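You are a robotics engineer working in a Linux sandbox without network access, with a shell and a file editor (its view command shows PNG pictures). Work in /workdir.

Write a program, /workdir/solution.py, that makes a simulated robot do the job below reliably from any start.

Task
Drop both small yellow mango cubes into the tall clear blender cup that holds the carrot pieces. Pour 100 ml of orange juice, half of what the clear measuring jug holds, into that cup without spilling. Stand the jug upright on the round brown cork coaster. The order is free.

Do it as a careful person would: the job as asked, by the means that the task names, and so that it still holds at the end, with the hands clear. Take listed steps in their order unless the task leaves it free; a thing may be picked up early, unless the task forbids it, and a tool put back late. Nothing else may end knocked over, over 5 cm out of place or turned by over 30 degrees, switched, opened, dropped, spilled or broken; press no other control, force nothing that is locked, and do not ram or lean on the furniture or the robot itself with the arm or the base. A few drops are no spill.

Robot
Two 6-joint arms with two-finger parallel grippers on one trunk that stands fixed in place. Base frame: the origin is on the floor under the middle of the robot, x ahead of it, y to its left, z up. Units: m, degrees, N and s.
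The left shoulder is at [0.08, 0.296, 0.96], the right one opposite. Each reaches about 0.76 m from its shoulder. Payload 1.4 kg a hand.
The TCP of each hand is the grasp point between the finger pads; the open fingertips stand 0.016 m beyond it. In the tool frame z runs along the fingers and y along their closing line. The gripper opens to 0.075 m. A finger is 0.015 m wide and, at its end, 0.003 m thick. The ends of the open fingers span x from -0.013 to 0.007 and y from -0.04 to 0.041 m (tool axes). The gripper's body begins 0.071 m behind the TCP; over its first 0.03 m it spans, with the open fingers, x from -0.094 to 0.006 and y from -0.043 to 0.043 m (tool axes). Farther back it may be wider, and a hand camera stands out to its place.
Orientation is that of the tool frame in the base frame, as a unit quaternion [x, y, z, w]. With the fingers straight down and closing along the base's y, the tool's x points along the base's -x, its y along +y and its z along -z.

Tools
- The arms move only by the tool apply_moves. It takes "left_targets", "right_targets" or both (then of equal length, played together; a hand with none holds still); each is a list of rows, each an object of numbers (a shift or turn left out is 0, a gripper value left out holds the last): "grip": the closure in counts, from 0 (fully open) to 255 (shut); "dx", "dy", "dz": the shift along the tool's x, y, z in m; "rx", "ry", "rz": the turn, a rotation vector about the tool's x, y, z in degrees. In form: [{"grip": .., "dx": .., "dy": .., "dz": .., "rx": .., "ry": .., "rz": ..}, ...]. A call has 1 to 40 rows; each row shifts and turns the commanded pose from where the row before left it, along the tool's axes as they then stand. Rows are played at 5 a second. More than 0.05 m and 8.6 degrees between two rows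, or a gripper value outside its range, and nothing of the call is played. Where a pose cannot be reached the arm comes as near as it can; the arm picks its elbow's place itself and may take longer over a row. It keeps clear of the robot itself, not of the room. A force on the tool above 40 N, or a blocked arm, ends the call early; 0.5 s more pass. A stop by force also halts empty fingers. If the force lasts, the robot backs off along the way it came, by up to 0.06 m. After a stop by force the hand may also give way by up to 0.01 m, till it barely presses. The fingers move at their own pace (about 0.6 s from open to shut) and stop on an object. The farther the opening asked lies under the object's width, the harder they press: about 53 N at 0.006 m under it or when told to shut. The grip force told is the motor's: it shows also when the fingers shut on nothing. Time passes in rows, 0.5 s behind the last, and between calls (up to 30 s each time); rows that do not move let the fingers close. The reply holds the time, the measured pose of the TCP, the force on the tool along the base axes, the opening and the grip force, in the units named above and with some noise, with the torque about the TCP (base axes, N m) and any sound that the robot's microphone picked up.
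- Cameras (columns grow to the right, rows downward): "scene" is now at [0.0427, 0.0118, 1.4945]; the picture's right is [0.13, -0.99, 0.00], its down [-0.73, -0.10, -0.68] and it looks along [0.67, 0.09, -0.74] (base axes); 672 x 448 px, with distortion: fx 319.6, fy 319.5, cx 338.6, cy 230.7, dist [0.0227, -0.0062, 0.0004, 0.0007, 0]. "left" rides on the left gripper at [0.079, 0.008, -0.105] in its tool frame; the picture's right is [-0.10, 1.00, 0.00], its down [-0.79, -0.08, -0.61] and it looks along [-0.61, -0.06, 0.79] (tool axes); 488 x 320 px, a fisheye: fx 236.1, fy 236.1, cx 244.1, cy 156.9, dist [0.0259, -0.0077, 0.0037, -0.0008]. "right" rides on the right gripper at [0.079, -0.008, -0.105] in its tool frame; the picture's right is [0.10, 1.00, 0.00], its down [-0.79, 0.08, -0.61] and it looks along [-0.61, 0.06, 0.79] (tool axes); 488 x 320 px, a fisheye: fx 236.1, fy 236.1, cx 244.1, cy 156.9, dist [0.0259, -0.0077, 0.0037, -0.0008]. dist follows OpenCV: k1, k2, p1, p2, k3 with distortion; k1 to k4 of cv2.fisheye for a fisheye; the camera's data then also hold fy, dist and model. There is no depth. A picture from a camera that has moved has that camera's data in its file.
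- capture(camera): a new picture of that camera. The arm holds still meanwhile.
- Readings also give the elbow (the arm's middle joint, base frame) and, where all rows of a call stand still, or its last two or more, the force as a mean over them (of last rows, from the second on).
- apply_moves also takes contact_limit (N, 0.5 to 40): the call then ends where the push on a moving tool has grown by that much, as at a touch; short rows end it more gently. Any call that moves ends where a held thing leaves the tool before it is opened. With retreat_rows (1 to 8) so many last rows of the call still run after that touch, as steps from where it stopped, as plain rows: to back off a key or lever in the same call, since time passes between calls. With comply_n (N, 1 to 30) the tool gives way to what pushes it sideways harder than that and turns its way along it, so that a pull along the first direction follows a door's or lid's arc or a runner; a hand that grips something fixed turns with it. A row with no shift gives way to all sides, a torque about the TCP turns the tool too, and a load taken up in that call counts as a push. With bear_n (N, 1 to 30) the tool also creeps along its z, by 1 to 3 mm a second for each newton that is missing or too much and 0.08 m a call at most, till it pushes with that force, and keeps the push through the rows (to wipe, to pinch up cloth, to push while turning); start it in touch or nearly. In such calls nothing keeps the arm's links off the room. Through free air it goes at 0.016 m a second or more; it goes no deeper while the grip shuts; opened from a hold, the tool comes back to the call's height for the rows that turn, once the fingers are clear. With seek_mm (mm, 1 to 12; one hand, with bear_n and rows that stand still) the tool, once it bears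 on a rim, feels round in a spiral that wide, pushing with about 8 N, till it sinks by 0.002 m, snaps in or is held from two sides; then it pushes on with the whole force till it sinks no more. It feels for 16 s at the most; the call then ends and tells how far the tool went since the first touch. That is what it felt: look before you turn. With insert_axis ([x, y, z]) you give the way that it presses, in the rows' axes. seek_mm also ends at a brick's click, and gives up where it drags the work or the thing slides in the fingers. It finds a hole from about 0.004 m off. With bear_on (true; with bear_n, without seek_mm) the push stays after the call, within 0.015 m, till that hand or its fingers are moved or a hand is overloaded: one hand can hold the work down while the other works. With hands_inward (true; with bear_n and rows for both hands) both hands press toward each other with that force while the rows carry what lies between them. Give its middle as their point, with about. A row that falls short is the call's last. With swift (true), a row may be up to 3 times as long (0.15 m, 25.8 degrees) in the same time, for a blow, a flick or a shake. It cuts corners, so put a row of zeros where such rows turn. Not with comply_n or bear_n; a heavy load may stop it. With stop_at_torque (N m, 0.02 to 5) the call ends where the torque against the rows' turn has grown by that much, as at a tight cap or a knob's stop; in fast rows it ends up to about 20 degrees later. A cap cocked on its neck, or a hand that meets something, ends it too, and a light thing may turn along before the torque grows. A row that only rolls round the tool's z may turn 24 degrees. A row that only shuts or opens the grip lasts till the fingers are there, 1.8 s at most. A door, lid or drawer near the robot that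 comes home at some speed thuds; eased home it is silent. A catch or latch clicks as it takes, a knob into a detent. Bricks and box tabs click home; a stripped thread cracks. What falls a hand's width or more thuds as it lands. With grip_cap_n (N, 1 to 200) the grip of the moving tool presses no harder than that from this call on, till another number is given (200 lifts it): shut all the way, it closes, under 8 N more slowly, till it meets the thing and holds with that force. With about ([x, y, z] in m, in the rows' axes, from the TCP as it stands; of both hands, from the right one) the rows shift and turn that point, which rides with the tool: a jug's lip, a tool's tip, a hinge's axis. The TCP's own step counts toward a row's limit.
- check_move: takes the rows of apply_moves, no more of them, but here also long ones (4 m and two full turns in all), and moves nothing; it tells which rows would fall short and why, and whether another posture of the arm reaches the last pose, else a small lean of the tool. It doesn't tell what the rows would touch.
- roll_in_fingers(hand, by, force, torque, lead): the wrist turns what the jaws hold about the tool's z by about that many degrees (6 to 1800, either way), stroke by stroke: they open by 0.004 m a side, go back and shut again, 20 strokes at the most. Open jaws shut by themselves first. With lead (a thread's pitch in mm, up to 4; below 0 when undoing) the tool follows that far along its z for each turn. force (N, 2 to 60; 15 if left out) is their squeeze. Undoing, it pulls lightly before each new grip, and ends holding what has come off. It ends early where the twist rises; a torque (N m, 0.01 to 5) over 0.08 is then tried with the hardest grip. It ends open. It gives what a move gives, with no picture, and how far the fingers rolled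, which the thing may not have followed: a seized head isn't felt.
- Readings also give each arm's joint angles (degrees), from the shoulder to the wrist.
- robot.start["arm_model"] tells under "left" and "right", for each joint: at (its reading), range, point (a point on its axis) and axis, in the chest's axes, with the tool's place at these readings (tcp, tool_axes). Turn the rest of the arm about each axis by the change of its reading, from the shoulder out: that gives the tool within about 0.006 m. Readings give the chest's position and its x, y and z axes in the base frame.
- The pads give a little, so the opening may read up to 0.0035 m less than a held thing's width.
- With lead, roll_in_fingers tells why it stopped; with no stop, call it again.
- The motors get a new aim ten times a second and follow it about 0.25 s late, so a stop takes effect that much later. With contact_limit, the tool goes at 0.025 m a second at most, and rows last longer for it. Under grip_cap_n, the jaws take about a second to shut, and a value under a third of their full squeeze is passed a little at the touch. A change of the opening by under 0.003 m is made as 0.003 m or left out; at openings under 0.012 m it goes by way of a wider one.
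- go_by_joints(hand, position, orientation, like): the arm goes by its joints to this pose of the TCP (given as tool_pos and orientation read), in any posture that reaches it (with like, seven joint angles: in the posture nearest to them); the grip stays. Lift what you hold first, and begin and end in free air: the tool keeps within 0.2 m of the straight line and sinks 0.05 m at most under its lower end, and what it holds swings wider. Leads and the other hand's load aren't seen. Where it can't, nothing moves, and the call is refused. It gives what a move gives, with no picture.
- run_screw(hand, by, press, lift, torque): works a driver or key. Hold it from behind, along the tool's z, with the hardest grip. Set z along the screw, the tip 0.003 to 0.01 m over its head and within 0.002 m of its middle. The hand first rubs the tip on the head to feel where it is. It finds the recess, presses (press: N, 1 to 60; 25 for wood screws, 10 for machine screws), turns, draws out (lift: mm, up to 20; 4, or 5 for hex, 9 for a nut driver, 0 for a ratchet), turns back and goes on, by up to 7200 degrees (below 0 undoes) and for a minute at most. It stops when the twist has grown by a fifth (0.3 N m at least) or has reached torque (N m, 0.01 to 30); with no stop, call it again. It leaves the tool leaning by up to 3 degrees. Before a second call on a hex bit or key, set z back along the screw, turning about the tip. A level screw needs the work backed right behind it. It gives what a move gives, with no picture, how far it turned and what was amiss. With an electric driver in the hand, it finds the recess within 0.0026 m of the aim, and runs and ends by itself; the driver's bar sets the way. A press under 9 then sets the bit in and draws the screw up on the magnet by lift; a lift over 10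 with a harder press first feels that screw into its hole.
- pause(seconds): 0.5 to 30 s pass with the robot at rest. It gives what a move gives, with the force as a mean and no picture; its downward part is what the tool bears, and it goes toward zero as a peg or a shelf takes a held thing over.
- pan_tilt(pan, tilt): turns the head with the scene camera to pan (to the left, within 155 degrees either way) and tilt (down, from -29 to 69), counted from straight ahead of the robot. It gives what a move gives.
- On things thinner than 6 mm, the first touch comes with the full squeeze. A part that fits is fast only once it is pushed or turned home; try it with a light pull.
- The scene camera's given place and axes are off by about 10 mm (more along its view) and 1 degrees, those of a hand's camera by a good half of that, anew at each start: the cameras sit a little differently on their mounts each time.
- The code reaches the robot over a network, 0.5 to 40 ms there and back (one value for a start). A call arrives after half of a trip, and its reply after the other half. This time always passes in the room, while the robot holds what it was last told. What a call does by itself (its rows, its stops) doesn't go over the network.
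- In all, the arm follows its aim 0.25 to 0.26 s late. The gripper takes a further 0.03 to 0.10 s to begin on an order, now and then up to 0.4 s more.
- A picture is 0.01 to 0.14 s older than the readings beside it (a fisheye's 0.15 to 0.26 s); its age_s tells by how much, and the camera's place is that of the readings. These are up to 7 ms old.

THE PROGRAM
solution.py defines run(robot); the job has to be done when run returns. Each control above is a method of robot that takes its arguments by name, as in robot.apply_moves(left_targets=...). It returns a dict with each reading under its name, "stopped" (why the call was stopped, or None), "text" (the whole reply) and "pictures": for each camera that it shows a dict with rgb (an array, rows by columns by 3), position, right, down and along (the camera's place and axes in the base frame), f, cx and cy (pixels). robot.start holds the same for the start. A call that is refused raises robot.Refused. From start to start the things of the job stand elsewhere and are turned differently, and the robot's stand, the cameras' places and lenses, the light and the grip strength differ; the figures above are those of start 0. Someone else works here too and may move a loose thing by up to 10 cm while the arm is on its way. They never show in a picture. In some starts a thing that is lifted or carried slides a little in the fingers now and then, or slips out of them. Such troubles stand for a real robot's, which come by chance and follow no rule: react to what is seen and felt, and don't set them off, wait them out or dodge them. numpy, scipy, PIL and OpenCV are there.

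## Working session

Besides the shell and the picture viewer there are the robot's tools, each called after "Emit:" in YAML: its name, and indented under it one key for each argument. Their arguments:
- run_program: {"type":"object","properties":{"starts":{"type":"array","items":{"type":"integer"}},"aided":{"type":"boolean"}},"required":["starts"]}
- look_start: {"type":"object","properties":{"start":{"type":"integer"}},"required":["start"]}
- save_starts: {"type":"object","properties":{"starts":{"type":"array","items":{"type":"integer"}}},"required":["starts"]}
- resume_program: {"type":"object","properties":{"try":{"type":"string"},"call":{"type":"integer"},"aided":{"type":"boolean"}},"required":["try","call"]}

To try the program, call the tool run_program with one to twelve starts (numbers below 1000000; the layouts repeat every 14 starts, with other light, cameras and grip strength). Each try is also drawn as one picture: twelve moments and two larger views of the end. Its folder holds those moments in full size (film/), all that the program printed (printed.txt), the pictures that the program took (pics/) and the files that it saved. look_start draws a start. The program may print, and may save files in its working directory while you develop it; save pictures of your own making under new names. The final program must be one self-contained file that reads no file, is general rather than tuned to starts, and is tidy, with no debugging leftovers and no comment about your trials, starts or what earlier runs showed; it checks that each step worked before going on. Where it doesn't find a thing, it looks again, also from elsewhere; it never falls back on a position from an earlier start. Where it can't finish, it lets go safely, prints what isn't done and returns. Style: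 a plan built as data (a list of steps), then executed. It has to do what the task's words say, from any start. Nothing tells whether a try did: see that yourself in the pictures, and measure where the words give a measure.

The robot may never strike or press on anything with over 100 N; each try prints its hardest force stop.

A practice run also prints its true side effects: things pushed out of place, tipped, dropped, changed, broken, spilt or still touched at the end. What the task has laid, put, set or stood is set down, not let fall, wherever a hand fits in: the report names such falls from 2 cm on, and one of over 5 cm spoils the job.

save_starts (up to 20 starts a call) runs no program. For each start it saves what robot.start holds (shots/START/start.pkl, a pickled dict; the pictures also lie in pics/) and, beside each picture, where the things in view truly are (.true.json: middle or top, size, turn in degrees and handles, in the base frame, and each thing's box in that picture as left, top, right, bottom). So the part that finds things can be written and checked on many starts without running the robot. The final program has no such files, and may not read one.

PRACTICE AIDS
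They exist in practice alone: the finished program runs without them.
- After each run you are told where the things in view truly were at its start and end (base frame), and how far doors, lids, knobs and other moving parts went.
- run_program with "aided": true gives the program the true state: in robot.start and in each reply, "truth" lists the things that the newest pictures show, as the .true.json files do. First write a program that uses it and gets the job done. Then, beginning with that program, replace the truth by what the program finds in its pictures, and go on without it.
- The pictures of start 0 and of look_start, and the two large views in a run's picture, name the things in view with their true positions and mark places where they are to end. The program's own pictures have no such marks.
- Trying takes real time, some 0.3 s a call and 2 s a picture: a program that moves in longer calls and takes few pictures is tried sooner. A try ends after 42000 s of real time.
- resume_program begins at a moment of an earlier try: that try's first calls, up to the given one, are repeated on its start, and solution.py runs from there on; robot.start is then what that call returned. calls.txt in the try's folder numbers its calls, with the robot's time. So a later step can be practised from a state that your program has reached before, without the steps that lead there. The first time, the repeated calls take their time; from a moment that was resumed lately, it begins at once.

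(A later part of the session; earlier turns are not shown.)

```bash
cd /workdir/dev; head -c 29000 parts/50_job.py
```

```text
# ---------------------------------------------------------------- ways to hold and tip the jug

def rim_grasp(azimuth, side):
    """The tool's pose in the jug's frame, pinching the wall so far round from the handle (side 1: jug on the right)."""
    return pose(spin(toward(azimuth + 90), 2.2) @ aim(azimuth - 82 * side, 30), .0575 * toward(azimuth) + .133 * UP)


def tipped_jug(cup, way, tilt):
    """The jug's pose, tipped toward a heading; its lip comes over the cup as its wall clears the cup's rim."""
    R = spin(toward(way + 90), tilt) @ spin(UP, way + 180)
    back, high = (np.interp(tilt, [0, 30, 50, 64], v) for v in ([.08, .054, .027, .022], [.02, .04, .033, .022]))
    return pose(R, at(cup, TABLE + CUP_H + high) - back * toward(way) - R @ LIP)


def standing(place, yaw, z=TABLE):
    return pose(spin(UP, yaw), at(place, z))


def tilt_of(jug):
    return np.degrees(np.arccos(min(jug[2, 2], 1)))


def weight(ml):
    """The weight of the jug with this much juice, in full jugs."""
    return .38 + .62 * ml / 200


def brim_tilt(ml):
    """The tilt at which this much juice just reaches the lip."""
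    return 71.4 - (ml - 100) / ML_PER_DEGREE


GRASPS = [(azimuth * way, side) for azimuth in (27, 36, 45, 65, 85, 105, 125) for way in (1, -1) for side in (1, -1)]
TILTS = 0, 15, 30, 42, 54, 66, 78
ML_PER_DEGREE = 11.8
GAUGE = .96             # ml that leave the jug for each ml by which the juice's outline shrinks
HOVER = .035 * UP


# ---------------------------------------------------------------- the job

class Job:
    def __init__(self, robot):
        self.robot, self.reading = robot, robot.start
        self.arms = [Arm(self, 'left'), Arm(self, 'right')]
        self.map = self.counter = self.clutter = None
        self.cup = self.cup_view = self.coaster = self.juice = self.handle = None
        self.floor = np.full(GRID.shape[:2], TABLE)
        self.foot = TABLE       # the height that the jug stands at
        self.dropped = 0        # cubes let go over the cup
        self.slipped = False    # whether a cube has left the fingers by itself
        self.tried = []         # places at which a cube was sought
        self.poured = 0.        # ml
        self.way = None         # the heading that the jug is tipped toward, while it is

    def other(self, arm):
        return self.arms[arm is self.arms[0]]

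    def holder(self):
        return next((arm for arm in self.arms if arm.jug is not None), None)

    def held_ml(self):
        return juice_ml(self.juice[2])

    def clearance(self, middles, radii, with_jug=True, with_counter=True):
        """The least gap from each set of balls to the counter, the trunk, the cup and the standing jug."""
        posts = [((0, 0), .11, 1.6)]
        if self.cup is not None:
            r = np.interp(middles[..., 2] + radii - TABLE, [0, .06, .15, .17], [.028, .041, .043, CUP_R + .002])
            posts.append((self.cup, r, TABLE + CUP_H))
        if with_jug and self.juice is not None and self.holder() is None:
            place, top = self.juice[:2], self.foot + JUG_H
            if self.handle is None:
                posts.append((place, .108, top))
            else:
                posts += [(place + out * toward(self.handle)[:2], r, top) for out, r in ((0, .061), (.085, .025), (-.05, .02))]
        least = np.where(with_counter & (middles[..., 0] > .2), middles[..., 2] - self.floor[cell(middles)], 1)
        for place, r, top in posts:
            out, over = norm(middles[..., :2] - place, axis=-1) - r, middles[..., 2] - top
            least = np.minimum(least, np.where((out > 0) & (over > 0), np.hypot(out, over), np.maximum(out, over)))
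        return (least - radii).min(-1)

    # ------------------------------------------------------------ looking

    def calibrate(self):
        """Draw both arms back, make the map, and find where the cameras and hands truly are."""
        shots = []
        for arm in self.arms:
            y, views = arm.goal[1, 3], [arm.snap()]
            arm.follow([pose(aim(0, 78), [min(arm.goal[0, 3], .27), y, 1.04]),
                        pose(aim(-15 * arm.sign, 62), [.25, .33 * arm.sign, 1.09])])
            views.append(arm.snap())
            arm.follow([arm.home])
            views.append(arm.snap())
            arm.mount = find_mount(views, arm.told_mount, float(arm.sense('opening')))
            shots += [(arm, view) for view in views]
        self.robot.pan_tilt(pan=0, tilt=48)
        self.map = Map(View(self.robot.capture(camera='scene')['pictures']['scene']))
        shots = [(arm, view) for arm, view in shots if arm.place(view)]
        if len({arm.side for arm, _ in shots}) < 2:
            raise Trouble("a hand camera's pictures don't match the counter")
        self.map.level([view for _, view in shots])
        for arm, view in shots:
            arm.learn(view)
            arm.goal = arm.where()
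        flat = np.concatenate([hit(self.map.view.T, view.ties[1]) for _, view in shots])
        hull = cv2.convexHull(np.stack(cell(flat)[::-1], -1).astype(np.int32))
        self.counter = cv2.fillConvexPoly(np.zeros(GRID.shape[:2], np.uint8), hull, 1) > 0

    def calibrated(self):
        return self.counter is not None

    def overview(self):
        view = View(self.robot.capture(camera='scene')['pictures']['scene'])
        view.T = view.told @ inv(self.map.view.told) @ self.map.view.T
        if norm(gap(view.told, self.map.view.told)) > .002:
            self.map.locate(view)
        return view

    def viewpoints(self):
        """Pictures of the counter: from the head, and then, for as long as more are asked for, from elsewhere."""
        yield self.overview()
        for arm in self.arms:
            if arm.jug is None:
                yield arm.look()
                with suppress(Trouble):
                    arm.travel(pose(aim(-25 * arm.sign, 52), [.34, .26 * arm.sign, 1.14]))
                    view = arm.look()
                    arm.travel(arm.home)
                    yield view
        for pan in 25, -25:
            self.robot.pan_tilt(pan=pan, tilt=50)
            view = self.overview()
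            self.robot.pan_tilt(pan=0, tilt=48)
            yield view

    def seek(self, name, finder, first=None):
        """What the finder finds, and in which view."""
        for view in itertools.chain([first] if first else [], self.viewpoints()):
            found = finder(view)
            if found is not None:
                return found, view
        raise Trouble(f'{name} is not to be seen')

    def park(self, but=None):
        for arm in self.arms:
            if arm is not but and arm.jug is None and not arm.is_home():
                arm.travel(arm.home)

    def parked(self):
        return all(arm.is_home() for arm in self.arms)

    def survey(self):
        """With the hands drawn back, find the cup, the jug, the coaster, and what else lies about."""
        self.park()
        view = self.overview()
        if not self.cup_is_unmoved([view]):
            self.cup, self.cup_view = self.seek('the blender cup', find_cup, view)
        juice, juice_view = self.seek('the jug', lambda v: find_discs(v)[0], view)
        coaster = find_discs(view)[1]
        if coaster is not None and norm(coaster - juice[:2]) > .03:
            self.coaster = coaster
        elif self.coaster is not None and norm(self.coaster - juice[:2]) > .1:
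            self.coaster = None
        on_coaster = self.coaster is not None and norm(self.coaster - juice[:2]) < .045
        self.foot = TABLE + COASTER_H * on_coaster
        eye = juice_view.T[:3, 3]
        juice[:2] += (eye - juice)[:2] * (self.foot - TABLE) / (eye[2] - TABLE)
        if self.juice is None or norm(juice[:2] - self.juice[:2]) > .01:
            self.handle = None
        self.juice = juice
        things = ndimage.binary_opening(view.plan(np.abs(view.warm)) > .25, np.ones((5, 5)))
        things &= norm(GRID[..., :2] - 1.03 * juice[:2], axis=-1) > .085
        if self.coaster is not None:
            things &= norm(GRID[..., :2] - self.coaster, axis=-1) > .063
        self.clutter = CELL * ndimage.distance_transform_edt(~things)
        self.floor = np.where(self.clutter < .055, TABLE + .05, TABLE)
        return view

    def check_coaster(self):
        """Bring the coaster's place up to date, though the jug may hide part of it; True if it has hardly moved."""
        known = self.coaster

        def coaster_in(view):
            if known is not None:
                place, seen = fit_coaster([view], known, (3, 2.5))
                if seen > .3 and norm(place - known) < .005:
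                    return known
            return find_discs(view)[1]

        self.coaster = self.seek('the coaster', coaster_in)[0]
        return known is not None and norm(self.coaster - known) < .005

    def cup_is_unmoved(self, views):
        """Whether any of these pictures shows the cup where it was; its place is refined by those that do."""
        if self.cup is None:
            return False
        fits = [fit_cup([view], self.cup, (8, 4, 2.5) if view.fisheye else (3, 2.5)) for view in views]
        good = [view for view, (place, seen) in zip(views, fits) if seen > .25 and norm(place - self.cup) < .012]
        if good:
            self.cup = fit_cup([self.cup_view] + good, self.cup)[0]
        return bool(good)

    # ------------------------------------------------------------ the mango cubes

    def is_other_fruit(self, place):
        """Whether the map's picture shows something yellow at this place, though both cubes were elsewhere."""
        first = self.map.view
        around = first.pixels(np.r_[ring(.01, 0), ring(.025, 0)] + place)
        elsewhere = max(self.dropped, sum(norm(place - p) > .03 for p in find_cubes(first)))
        return elsewhere >= 2 and sample(mango_coloured(first).astype(np.float32), around).mean() > .05

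    def loose_cubes(self, view):
        """The cubes that a picture shows outside the cup and the juice, the least tried first."""
        hulls = [cv2.convexHull(view.pixels(X).astype(np.float32))
                 for X in (CUP_POINTS + at(self.cup, TABLE), standing_juice(self.juice, self.foot))]
        cubes = [(sum(norm(p - q) < .004 for q in self.tried), p) for p in find_cubes(view)
                 if all(cv2.pointPolygonTest(hull, view.pixels(p).tolist(), False) < 0 for hull in hulls)
                 and not (view.fisheye and self.is_other_fruit(p))]
        patience = 3 if self.dropped < 2 or self.slipped else 1
        return [p for tries, p in sorted(cubes, key=lambda item: item[0]) if tries < patience]

    def over_cup(self, arm, high):
        """The steepest tool pose that an arm can hold this high over the cup's mouth, or None."""
        heading = bearing(self.cup - arm.kin.base[:2])
        for pitch, off in itertools.product(range(45, -15, -5), (0, 20, -20)):
            low, top = (pose(aim(heading + off, pitch), at(self.cup, TABLE + CUP_H + z)) for z in (.025, .055))
            if arm.room([low, top]).min() > ROOM and arm.clearance(top) > .02:
                return shifted(low, (high - .025) * UP)
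        return None

    def cube_grasp(self, block, arms, aligned=True):
        """The arm and tool pose that pinch a piece most steeply, most clearly and most squarely on its faces."""
        middle, options = block[:3, 3], []
        tip = at(middle, max(put(block, BLOCK)[:, 2].min() - ROUNDING, TABLE) + .005)
        headings, pitches = np.array(list(itertools.product(range(-100, 101, 5), range(32, 63, 2)))).T
        tools = np.array([pose(R, tip + at(.002 * R[:, 2], 0) - R @ TIP) for R in map(aim, headings, pitches)])
        askew = np.degrees(np.arccos(np.minimum(np.abs(tools[:, :3, 1] @ block[:3, :3]), 1)))
        askew = (askew * [1.5, 1, 1] + [14, 0, 8]).min(1)       # the ends of the ridge hold better than its slopes
        for arm in arms:
            if self.over_cup(arm, .03) is None:
                continue
            room, (middles, radii) = arm.room(tools), arm.balls(tools, hand=SLIM_HAND)
            camera = middles[:, len(SLIM_HAND) - 1]
            over = camera[:, 2] - np.where(self.clutter[cell(camera)] > .022, TABLE, BOARD) - .024
            clear = self.clearance(middles, radii, with_counter=False)
            merit = .6 * pitches + 1000 * np.minimum(over, .015) + np.minimum(room, 12)
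            merit += np.interp(clear, [-.003, .008, .02, .04], [-90, -35, -15, 0])
            merit -= .1 * np.abs(headings - bearing(middle - arm.kin.base)) + aligned * (.5 * askew + .04 * askew ** 2)
            merit[(room < ROOM) | (clear < -.003) | (over < 0)] = -np.inf
            if np.isfinite(merit.max()):
                options.append((merit.max(), arm, tools[merit.argmax()]))
        if not options:
            raise Trouble('a mango cube lies out of reach')
        return max(options, key=lambda option: option[0])[1:]

    def pick_cube(self, cube, eye):
        """Take the cube that was seen from eye at about this place."""
        block, planes = pose(np.eye(3), cube), np.zeros((0, 4))
        self.tried.append(cube)

        def look(within):
            nonlocal block, planes
            sight = sight_cube(arm.look(), block[:3, 3], within)
            if sight is not None:
                planes = np.r_[planes, sight]
                block, miss = fit_block(planes, eye, cube)
            if sight is None or miss > .0016 or not TABLE < block[2, 3] < TABLE + .08:
                raise Trouble('the mango cube is not where it seemed to be')

        arm, grasp = self.cube_grasp(block, self.arms, aligned=False)
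        arm.grip(PINCH)
        arm.travel(arm.stand_off(grasp, .045, .085))
        look(.04)
        arm, grasp = self.cube_grasp(block, self.arms)
        hold = grasp[:3, 3] - block[:3, 3]
        self.park(but=arm)
        arm.grip(PINCH)
        arm.travel(arm.stand_off(grasp, .01, .045))
        arm.settle(arm.stand_off(grasp, .003, .022), .004)
        look(.01)
        grasp = pose(grasp[:3, :3], block[:3, 3] + hold)
        arm.settle(grasp)
        width = arm.grip(0, 4)
        arm.follow([arm.stand_off(grasp, .005, .03), arm.stand_off(grasp, .015, .05)], .012)
        if not .009 < width < .035 or arm.sense('opening') < .009:
            raise Trouble('the fingers did not get the mango cube')
        arm.cube = grasp

    def drop_cube(self):
        view = self.survey()
        if all(arm.cube is None for arm in self.arms):
            cube, view = self.seek('a mango cube', lambda v: next(iter(self.loose_cubes(v)), None), view)
            self.pick_cube(cube, view.T[:3, 3])
        arm = next(arm for arm in self.arms if arm.cube is not None)
        above = self.over_cup(arm, .055)
        if above is None:
            self.put_cube_back(arm)
            raise Trouble(f'the blender cup is out of the {self.side} arm\'s reach')
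        beside = shifted(above, [-.06, .09 * np.sign(arm.cube[1, 3] - self.cup[1]), 0])     # over bare counter
        if arm.room(beside) > ROOM and arm.clearance(beside) > CLEAR:
            arm.travel(beside)
        arm.travel(above)
        if not self.cup_is_unmoved([arm.look(), self.overview()]):
            raise Trouble('the blender cup has moved')
        arm.settle(pose(above[:3, :3], at(self.cup, TABLE + CUP_H + .027)), .004)
        if arm.sense('opening') < .007:
            raise Trouble('the mango cube slipped out on the way')
        arm.grip(PINCH)
        arm.cube = None
        self.dropped += 1
        arm.follow([above], .015)

    def put_cube_back(self, arm):
        arm.travel(arm.stand_off(arm.cube, .01, .045))
        arm.follow([shifted(arm.cube, .004 * UP)], .01)
        arm.grip(PINCH)
        arm.follow([arm.stand_off(arm.cube, .01, .05)], .015)
        arm.cube = None

    def cubes_are_in(self):
        if self.dropped < 2 or any(arm.cube is not None for arm in self.arms):
            return False
        return not any(map(self.loose_cubes, itertools.chain([self.survey()], self.viewpoints() if self.slipped else [])))

    # ------------------------------------------------------------ choosing how to move the jug

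    def ease(self, arm, grasp, jugs):
        """How easily an arm can take or leave the jug at these poses: 1 is well, under 0 not at all."""
        tools = np.array(jugs) @ grasp
        high = tools.copy()
        high[..., 2, 3] += .045
        room = np.minimum(arm.room(tools), arm.room(high))
        bent = np.degrees(np.abs(arm.kin.solve(tools)[0][..., 4]))
        clear = self.clearance(*arm.balls(tools), with_jug=False)
        return np.minimum.reduce([(room - ROOM) / 15, (clear - .012) / .03, (70 - bent) / 25, np.ones(room.shape)])

    def free_stands(self, places, z):
        """The jug's poses at these places that keep its handle off the cup."""
        jugs = np.array([standing(p, yaw, z) for p in places for yaw in range(0, 360, 10)])
        balls = JUG_BALLS[:, :3] @ np.swapaxes(jugs[:, :3, :3], 1, 2) + jugs[:, None, :3, 3]
        off_cup = norm(balls[..., :2] - self.cup, axis=-1) - JUG_BALLS[:, 3] - CUP_R
        return jugs[(off_cup[:, 2] > .03) & (off_cup[:, 4] > .012) & (self.clutter[cell(balls[:, 2])] > .01)]

    def spare_stands(self):
        inland = CELL * ndimage.distance_transform_edt(np.pad(self.counter, 1))[1:-1, 1:-1]
        free = (inland > .08) & (self.clutter > .075) & (norm(GRID[..., :2] - self.cup, axis=-1) > .135)
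        free &= (GRID[..., 0] < .65) & (np.abs(GRID[..., 1]) < .42)
        if self.coaster is not None:
            free &= norm(GRID[..., :2] - self.coaster, axis=-1) > .115
        return self.free_stands(GRID[::14, ::14][free[::14, ::14]], TABLE)

    def watch_pose(self, arm, grasp, way, least):
        """Where the other hand best sees the juice from the side during the pour: a merit and the tool pose."""
        helper = self.other(arm)
        jugs = np.array([tipped_jug(self.cup, way, tilt) for tilt in TILTS])
        deep = put(jugs[-2], [-.04, 0, .01])
        side, far, off = np.array(list(itertools.product(range(-90, 91, 10), (.24, .3, .36), (-30, -15, 0, 15, 30)))).T
        eyes = at(deep, TABLE + CUP_H - .005) - far[:, None] * toward(side)
        tools = np.array([pose(R, eye - R @ helper.mount[:3, 3]) for R, eye in zip((aim(a, 24) for a in side + off), eyes)])
        beside = np.abs(toward(side + 90)[:, :2] @ (self.cup - deep[:2]))
        merit = np.minimum(beside, .12) / .06 - 1 - 2 * (far - .24) - np.abs(off) / 150
        merit[(helper.room(tools) < ROOM + 4) | (self.clearance(*helper.balls(tools), with_jug=False) < .03)] = -1
        theirs, their_radii = arm.balls(jugs @ grasp, inv(grasp))
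        for i in np.argsort(-merit):
            if merit[i] > least and balls_apart(theirs, their_radii, *helper.balls(tools[i])).min() > .04:
                return merit[i], tools[i]
        return -1, None

    def pour_way(self, arm, grasp, least=0.):
        """The best heading to tip the jug toward: its ease, the heading, and the watching hand's pose."""
        ways = np.arange(-180, 180, 6)
        jugs = np.array([[tipped_jug(self.cup, way, tilt) for tilt in TILTS] for way in ways])
        ease = np.minimum((arm.room(jugs @ grasp).min(1) - ROOM - 4) / 15, 1)
        ease[self.clearance(*arm.balls(jugs @ grasp), with_jug=False).min(1) < .02 * (1 + least)] = -1
        best = least, None, None
        for i in np.flatnonzero(ease > least):
            merit, watch = self.watch_pose(arm, grasp, ways[i], least)
            if min(merit, ease[i]) > best[0]:
                best = min(merit, ease[i]), ways[i], watch
        return best

    def plan_lifts(self, pour, held=None):
        """The fewest and easiest lifts that get the juice poured (if asked) and the jug onto the coaster.

        Returns the first of them: the arm, its grasp, whether it pours, and the poses that it may leave the jug in.
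        """
        holds = [(arm, rim_grasp(*g), abs(g[0]) < 50) for arm in self.arms for g in GRASPS]
        if held:
            holds.append((held, inv(held.jug), False))
        spare, last = self.spare_stands(), self.free_stands([self.coaster], TABLE + COASTER_H)

        def price(ease):
            return np.where(ease > 0, .8 * (1 - ease) ** 2, np.inf)

        def prices(jugs):
            return np.array([price(self.ease(arm, grasp, jugs)) for arm, grasp, _ in holds])

        via = prices(spare) + 2 * np.maximum(.19 - norm(spare[:, :2, 3] - self.cup, axis=1), 0)
        leave, stands = np.c_[via, prices(last)], np.r_[spare, last]
        tipping = np.array([price(np.array(self.pour_way(arm, grasp)[0])) if pour and fit else np.inf
                            for arm, grasp, fit in holds])
        after = np.r_[np.full(len(spare), np.inf), np.zeros(len(last))]     # the cost from each stand on, once poured
        before = np.full(len(stands), np.inf)
        for _ in range(3):
            emptied = (leave + after).min(1)
            filled = np.minimum((leave + before).min(1), tipping + emptied)
            after[:len(spare)] = (1 + via + emptied[:, None]).min(0)
            before[:len(spare)] = (1 + via + filled[:, None]).min(0)
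        total = filled if pour else emptied
        if not held:
            total = total + prices([standing(self.juice, self.handle, self.foot)])[:, 0]
        i = len(holds) - 1 if held else total.argmin()
        if not np.isfinite(total[i]):
            raise Trouble('the jug cannot be brought to where it is needed')
        pours = pour and tipping[i] + emptied[i] <= filled[i]
        cost = leave[i] + (before if pour and not pours else after) + .3 * norm(stands[:, :2, 3] - self.juice[:2], axis=1)
        cost += .001 * np.degrees(np.abs(holds[i][0].kin.solve(stands @ holds[i][1])[0][:, 4]))
        return holds[i][0], holds[i][1], pours, stands[cost.argmin()]

    # ------------------------------------------------------------ handling the jug

    def inspect_jug(self):
        """Look at the standing jug from nearby, till its place and the way its handle points are sure."""
        arms = sorted(self.arms, key=lambda a: norm(self.juice[:2] - a.kin.base[:2]))
        views = [self.overview()]
        for arm, back, round_by in itertools.product(arms, (.11, .03), (25, -25, 0, 50, -50)):
            heading = bearing(self.juice - arm.kin.base) + round_by
            poses = np.array([pose(aim(heading, pitch), at(self.juice, z) - (back + more) * toward(heading))
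                              for z in (1.09, 1.12) for more in (0, .04) for pitch in (58, 52, 46, 40)])
            poses = poses[(arm.room(poses) > ROOM) & (self.clearance(*arm.balls(poses)) > CLEAR)]
            if not len(poses):
                continue
            self.park(but=arm)
            arm.shut()
            arm.travel(poses[0])
            views.append(arm.look())
            juice, seen = fit_juice(views, self.juice, self.foot)
            if seen < .4 or fit_juice(views[-1:], juice, self.foot, [2.5])[1] < .25:
                raise Trouble('the jug is no longer where it was')
            handle, lead = find_handle(views, juice, self.foot)
            if len(views) > 2 and lead > .18:
                self.juice, self.handle = juice, handle
                return
        raise Trouble("the jug's handle is not to be made out")

    def see_held_jug(self, arm):
        """Bring the jug's pose in the fingers up to date; returns how far its foot has moved in them."""
        view = arm.look()
        tool = view.T @ inv(arm.mount)
        for wider in 1, 2.5:
            jug, score = find_rim(view, tool @ arm.jug, tool[:3, 3], HELD * wider)
            if score > .7:
                break
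        if score < .45:
            raise Trouble('the jug is not to be made out in the fingers')
        before, arm.jug = arm.jug, inv(tool) @ jug
        return norm(gap(arm.jug, before)[:3])

    def jug_is_unmoved(self, views, if_hidden):
        for view in views:
            juice, seen = fit_juice([view], self.juice, self.foot, (4, 2.5))
            if seen > .3 and norm(juice - self.juice) < .007:
                return True
        return if_hidden and all(find_discs(view)[0] is None for view in views)

    def lift_jug(self, arm, grasp):
        jug = standing(self.juice, self.handle, self.foot)
        self.park(but=arm)
        arm.grip(.036)
        arm.travel(shifted(jug @ grasp, .05 * UP))
        arm.settle(shifted(jug @ grasp, .036 * UP), .004)
        found, score = find_rim(arm.look(), jug, put(jug, grasp[:3, 3]), STANDING)
        if not self.jug_is_unmoved([self.overview(), self.other(arm).look()], score > .7 and norm(gap(found, jug)[:3]) < .008):
            raise Trouble('the jug is no longer where it was')
        arm.settle(shifted(jug @ grasp, .03 * UP), .003)
        arm.settle(shifted(jug @ grasp, .008 * UP), .003)
        arm.look()
        arm.settle(jug @ grasp)
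        if not .002 < arm.grip(0, 40) < .012:
            raise Trouble("the fingers did not get the jug's wall")
        arm.jug, arm.load = inv(arm.where()) @ jug, weight(self.held_ml())
        arm.follow([shifted(arm.goal, .035 * UP)], .01)
        self.see_held_jug(arm)

    def stand_jug(self, arm, stand):
        """Set down the jug that hangs over a stand, and let go."""
        self.see_held_jug(arm)
        for _ in range(3):
            arm.settle(shifted(stand, .014 * UP) @ inv(arm.jug))
            if self.see_held_jug(arm) < .005:
                break
        arm.settle(shifted(stand, .005 * UP) @ inv(arm.jug))
        down = shifted(stand, -.001 * UP) @ inv(arm.jug)
        with suppress(Trouble):
            arm.follow([down], .003)
        arm.load, arm.trim = 0., np.zeros(6)
        with suppress(Trouble):
            arm.follow([down], .006, 1.5)
        arm.grip(.036)
        arm.jug = None
        self.foot, self.handle, self.juice = stand[2, 3], bearing(stand[:3, 0]), at(stand[:3, 3], self.juice[2])
        arm.follow([shifted(down, .05 * UP)], .012)

    def take_jug(self, pour):
        """Pick the jug up by a hold that serves for pouring, or for reaching the coaster; restand it as need be."""
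        for _ in range(4):
            self.survey()
            if self.coaster is None:
                self.check_coaster()
            self.inspect_jug()
            arm, grasp, pours, stand = self.plan_lifts(pour)
            self.lift_jug(arm, grasp)
            if pours or not pour:
                return arm
            arm.carry(shifted(stand, HOVER))
            self.stand_jug(arm, stand)
        raise Trouble('no hold on the jug serves')

    def put_jug_away(self):
        """Take the jug to the coaster, or to a place on the counter from which the next lift gets it there."""
        arm = self.holder() or self.take_jug(False)
        for _ in range(3):
            stand = self.plan_lifts(False, arm)[3]
            arm.carry(shifted(stand, HOVER))
            if stand[2, 3] == TABLE or self.check_coaster():
                return self.stand_jug(arm, stand)
        raise Trouble('the coaster keeps moving')

    def jug_is_on_coaster(self):
        if self.holder():
            return False
        self.survey()
        return self.coaster is not None and norm(self.juice[:2] - self.coaster) < .016

    # ------------------------------------------------------------ pouring

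    def tip(self, arm, tilt, turn, rest=0):
        """Tip the jug on to this tilt, by at most turn degrees a row."""
        start = tilt_of(arm.goal @ arm.jug)
        tilts = np.linspace(start, tilt, int(abs(tilt - start) / 6) + 2)[1:]
        arm.follow([tipped_jug(self.cup, self.way, t) @ inv(arm.jug) for t in tilts], .012, turn, rest)

    def read_juice(self, arm, ml):
        """Measure the juice with the other hand's camera; returns how far the jug is off its place, None if unseen."""
        ml, off, seen = measure_juice(self.other(arm).look(), arm.where() @ arm.jug, ml)
        if seen < .5 or norm(off) > .015:
            return None
        self.juice[2], arm.load = juice_level(ml), weight(ml)
        return off

    def poise(self, arm):
        """Hold the jug tipped over the cup, just short of pouring, and measure what it holds."""
        for _ in range(3):
            self.tip(arm, brim_tilt(self.held_ml()) - 8, 2, 2)
            self.see_held_jug(arm)
            off = self.read_juice(arm, self.held_ml())
            if off is not None:
                arm.bias[6:9] += off
                arm.settle(tipped_jug(self.cup, self.way, brim_tilt(self.held_ml()) - 5) @ inv(arm.jug), .0025)
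                arm.follow([arm.goal], rest=4)
                if self.read_juice(arm, self.held_ml()) is not None:
                    return
        raise Trouble('the juice in the tipped jug is not to be made out')

    def bring_jug_to_cup(self):
        arm = self.take_jug(True)
        helper = self.other(arm)
        _, way, watch = self.pour_way(arm, inv(arm.jug), -.3)
        if way is None:
            raise Trouble('the jug cannot be tipped over the cup from this hold')
```

```bash
cd /workdir/dev; tail -c +28700 parts/50_job.py; cat parts/60_plan.py; cat hooks.py e3.py nocubes.py onlycubes.py
```

```text
pped jug is not to be made out')

    def bring_jug_to_cup(self):
        arm = self.take_jug(True)
        helper = self.other(arm)
        _, way, watch = self.pour_way(arm, inv(arm.jug), -.3)
        if way is None:
            raise Trouble('the jug cannot be tipped over the cup from this hold')
        arm.carry(tipped_jug(self.cup, way, 0))
        helper.shut()
        helper.travel(watch)
        self.way = way
        for tilt in 0, 35:
            self.tip(arm, tilt, 2.5)
            self.see_held_jug(arm)
            if not self.cup_is_unmoved([helper.look()]):
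                raise Trouble('the blender cup has moved')
            arm.settle(tipped_jug(self.cup, way, tilt) @ inv(arm.jug), .004)
        return arm

    def pour(self):
        """Tip the jug on by ever smaller steps, till the juice in it has gone down by what is still owed."""
        arm = self.bring_jug_to_cup()
        self.poise(arm)
        scale = GAUGE * np.clip((2 * POUR_ML - self.poured) / self.held_ml(), .93, 1.07)    # it held about twice the dose
        full = self.poured + scale * self.held_ml()
        for _ in range(3):
            tilt = brim_tilt(self.held_ml()) - 2
            while self.poured < POUR_ML and tilt < TILTS[-1]:
                owed = POUR_ML + 3 - self.poured
                tilt += np.clip(.35 * owed / ML_PER_DEGREE, .2, 2.5)
                self.tip(arm, tilt, .3, 10)
                off = self.read_juice(arm, self.held_ml() - min(.3 * owed, 20))
                self.poured = full - scale * self.held_ml()
                if off is None or norm(off) > .008:
                    break
            self.poise(arm)
            self.poured = full - scale * self.held_ml()
            if self.poured > POUR_ML - 7:
                break
        self.right_jug(arm)
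        self.park()

    def right_jug(self, arm):
        if self.way is not None:
            self.tip(arm, 0, 3)
            self.way = None

    def juice_is_poured(self):
        return self.poured > POUR_ML - 12

    # ------------------------------------------------------------ after trouble

    def regroup(self):
        """Stand a held jug on the nearest free part of the counter, and get both hands clear."""
        for arm in self.arms:
            if arm.cube is not None and arm.sense('opening') < .007:
                arm.cube, self.slipped = None, True
                self.dropped += int(norm(arm.where()[:2, 3] - self.cup) < CUP_R)
            if arm.sense('opening') < .002:
                arm.jug, arm.load = None, 0.
            if arm.jug is None and arm.cube is None and arm.clearance(arm.where()) < CLEAR:
                with suppress(Trouble):
                    arm.grip(max(arm.sense('opening'), .036))
                    arm.follow([arm.stand_off(arm.goal, 0, .05)], .012)
        arm = self.holder()
        if arm:
            self.right_jug(arm)
            with suppress(Trouble):
                self.park()
            stands = self.spare_stands()
            ease = self.ease(arm, inv(arm.jug), stands)
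            stand = stands[(np.minimum(ease, .6) - norm(stands[:, :2, 3] - self.juice[:2], axis=1)).argmax()]
            arm.carry(shifted(stand, HOVER))
            self.stand_jug(arm, stand)
        self.way = None
        self.park()

    def let_go(self):
        self.regroup()
        for arm in self.arms:
            if arm.cube is not None:
                self.put_cube_back(arm)
        self.park()


# ---------------------------------------------------------------- the plan

Step = namedtuple('Step', 'words act done tries')
PLAN = [
    Step('find where the cameras and hands truly are', Job.calibrate, Job.calibrated, 2),
    Step('drop both mango cubes into the blender cup', Job.drop_cube, Job.cubes_are_in, 10),
    Step(f'pour {POUR_ML} ml of juice into the blender cup', Job.pour, Job.juice_is_poured, 6),
    Step('stand the jug on the coaster', Job.put_jug_away, Job.jug_is_on_coaster, 7),
    Step('draw the hands clear', Job.park, Job.parked, 2),
]


def run(robot):
    job = Job(robot)
    mishaps = Trouble, robot.Refused, ValueError, IndexError, cv2.error

    def works(step):
        try:
            step.act(job)
        except mishaps as mishap:
            print(f'Trying to {step.words}: {mishap}.')
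            with suppress(*mishaps):
                job.regroup()
        with suppress(*mishaps):
            return step.done(job)
        return False

    for step in PLAN:
        can_begin = job.calibrated() or step is PLAN[0]
        if not (can_begin and any(works(step) for _ in range(step.tries))):
            print(f'Not done: {step.words}.')
            with suppress(*mishaps):
                job.let_go()
    print(f'Cubes dropped: {job.dropped}. Juice poured, as seen in the jug: {job.poured:.0f} ml.')

# ---- development hooks
import pickle, traceback
OUT, SEEN, CALLS = [], [], []
np.set_printoptions(precision=1, suppress=True, linewidth=200)
U6 = np.array([1e3] * 3 + [57.3] * 3)
def say(*a): OUT.append(' '.join(f'{x:.4g}' if isinstance(x, (float, np.floating)) else str(x) for x in a))
def things(r, name): return [o for o in r.get('truth') or [] if o['name'] == name]
class Spy:
    def __init__(s, robot): s._r = robot; s.start = robot.start; s.Refused = robot.Refused; s.n = 0; s.last = robot.start
    def __getattr__(s, name):
        def call(**kw):
            r = getattr(s._r, name)(**kw); s.n += 1; s.last = r
            CALLS.append(dict({k: v for k, v in r.items() if k != 'pictures'}, n=s.n, name=name, kw=kw, at=[f.name for f in traceback.extract_stack() if f.name not in ('g', 'call', 'run')][-5:]))
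            if r['stopped'] or 'out of reach' in r['text'] or 'sound' in r['text'] or 'heard' in r['text']:
                say('  #%d' % s.n, r['stopped'], [l for l in r['text'].split('\n') if 'reach' in l or 'sound' in l or 'heard' in l])
            return r
        return call
_vi = View.__init__
def _view(self, p):
    _vi(self, p); self.raw = p; self.call = SPY.n; self.truth = SPY.last.get('truth'); self.tag = ''; SEEN.append(self)
View.__init__ = _view
def dev(fn):
    def run(robot):
        global SPY
        SPY = Spy(robot)
        try: fn(SPY)
        except Exception: say(traceback.format_exc()); print(OUT[-1][-600:])
        pickle.dump([{k: x for k, x in v.__dict__.items() if k not in ('rgb', 'stone', 'hidden', 'warm', 'tint')} for v in SEEN], open('views.pkl', 'wb'))
        pickle.dump(CALLS, open('calls.pkl', 'wb'))
        open('out.txt', 'w').write('\n'.join(OUT) + '\n')
    return run

def trace(owner, name, fmt):
    f = owner[name] if isinstance(owner, dict) else getattr(owner, name)
    def g(*a, **k):
        r = f(*a, **k)
        try: t = fmt(r, *a, **k)
        except Exception as e: t = ['fmt', repr(e)]
        if t is not None: say('#%d' % SPY.n, name, *t)
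        return r
    if isinstance(owner, dict): owner[name] = g
    else: setattr(owner, name, g)
def tj():
    j = things(SPY.last, 'measuring jug')
    return j and 'TRUE %s %s %s' % (np.array(j[0]['centre']) * 1e3, j[0]['yaw'], j[0]['tilt']) or ''
def inhand(jug):
    G = inv(jug); az = bearing(G[:3, 3]); side = 1 if wrap(az - bearing(G[:3, 2])) > 0 else -1
    return 'az %.1f side %d' % (az, side), gap(pose(spin(UP, -az), [0, 0, 0]) @ G, rim_grasp(0, side)) * U6
def tagged(v, **k): v.__dict__.update(k); return ''
G_ = globals()
trace(Arm, 'place', lambda r, a, v: (tagged(v, mount=a.mount, side=a.side, jug=None if a.job.holder() is None else a.job.holder().where() @ a.job.holder().jug, cup=a.job.cup) or None) if r and norm(gap(v.T @ inv(a.mount), nudged(v.read, a._effect(v.read) @ a.bias))[:3]) < .006 or a.job.counter is None else [tagged(v, mount=a.mount, side=a.side, jug=None if a.job.holder() is None else a.job.holder().where() @ a.job.holder().jug, cup=a.job.cup), a.side, r and len(v.ties[0]), gap(v.T @ inv(a.mount), nudged(v.read, a._effect(v.read) @ a.bias)) * U6 if r else ''])
trace(Arm, 'grip', lambda r, a, o, f=200: [a.side, o, f, '->', r, a.sense('finger_force'), gap(a.where(), a.goal) * U6] if o == 0 and f != 10 or a.jug is not None else None)
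trace(Job, 'calibrate', lambda r, j: [gap(j.map.view.T, j.map.view.told) * U6] + [gap(a.where(), a.read()) * U6 for a in j.arms])
trace(Job, 'survey', lambda r, j: [tagged(r, tag='survey', counter=j.counter), 'cup', j.cup * 1e3, 'juice', j.juice * 1e3, 'coaster', j.coaster is not None and j.coaster * 1e3, 'cubes', *[p[:2] * 1e3 for p in j.loose_cubes(r)]])
trace(Job, 'cup_is_unmoved', lambda r, j, vs: None if j.cup is None or r and not vs[0].fisheye else [tagged(vs[0], tag='cup'), r, j.cup * 1e3] + ['%s %.2f' % ((p - j.cup) * 1e3, s) for p, s in [fit_cup([v], j.cup) for v in vs]])
trace(Job, 'jug_is_unmoved', lambda r, j, vs, h: [r, h] + ['%s %.2f' % ((p - j.juice) * 1e3, s) for p, s in [fit_juice([v], j.juice, j.foot, (4, 2.5)) for v in vs]])
def tc(p):
    o = min(things(SPY.last, 'mango piece'), key=lambda o: norm(p - o['centre']), default=None)
    return o and 'TRUE %s %s %s' % (np.array(o['centre']) * 1e3, o['yaw'] % 180, o['tilt']) or ''
trace(Job, 'cube_grasp', lambda r, j, b, *a, **k: [r[0].side, 'heading %.0f pitch %.0f' % (bearing(r[1][:3, 2]), np.degrees(np.arcsin(-r[1][2, 2]))), 'tip z %.1f' % (put(r[1], TIP)[2] * 1e3)])
trace(G_, 'fit_block', lambda r, *a: [tagged(SEEN[-1], tag='cube', block=r[0]), r[0][:3, 3] * 1e3, 'yaw %.0f tilt %.0f miss %.2f' % (bearing(r[0][:3, 0]) % 180, tilt_of(r[0]), r[1] * 1e3), tc(r[0][:3, 3])])
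trace(G_, 'find_handle', lambda r, vs, p, *a: [tagged(vs[-1], tag='inspect', juice=p), len(vs), '%.0f lead %.2f' % r, p * 1e3, '%.1f ml' % juice_ml(p[2]), tj()])
trace(G_, 'find_rim', lambda r, v, g, p, s: [tagged(v, tag='held', guess=g, found=r[0], grip=p, spread=s), '%.2f' % r[1], *inhand(inv(v.T @ inv(v.mount)) @ r[0]), put(r[0], [.0185, 0, .0725]) * 1e3, 'yaw %.0f tilt %.1f' % (bearing(r[0][:3, 0]), tilt_of(r[0])), tj()])
trace(G_, 'measure_juice', lambda r, v, j, ml: [tagged(v, tag='wedge', jug=j, ml=r[0], off=r[1]), '%.1f ml' % r[0], r[1] * 1e3, '%.2f tilt %.1f' % (r[2], tilt_of(j)), 'lip', (put(j, LIP) - at(v.cup, 1.09)) * 1e3, tj()[-3:]])
trace(Job, 'plan_lifts', lambda r, j, *a: [r[0].side, inhand(inv(r[1]))[0], 'pours', r[2], r[3][:3, 3] * 1e3, '%.0f' % bearing(r[3][:3, 0])])
trace(Job, 'pour_way', lambda r, j, a, g, least=0: None if least == 0 else [r[0], r[1], r[2] is not None and (r[2] @ j.other(a).mount)[:3, 3] * 1e3])
trace(Job, 'stand_jug', lambda r, j, a, s: [s[:3, 3] * 1e3, 't', j.reading['clock']])
_tr = Trouble.__init__
def _t(self, *a): say('#%d' % SPY.n, 'TROUBLE', *a); _tr(self, *a)
Trouble.__init__ = _t
_rg = Job.regroup
def _loud(f):
    def g(*a):
        try: return f(*a)
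        except Trouble: raise
        except Exception: say(traceback.format_exc()); raise
    return g
PLAN[:] = [s._replace(act=_loud(s.act), done=_loud(s.done)) for s in PLAN]
Job.regroup = _loud(Job.regroup)
run = dev(run)
del PLAN[1]

del PLAN[2:4]
```

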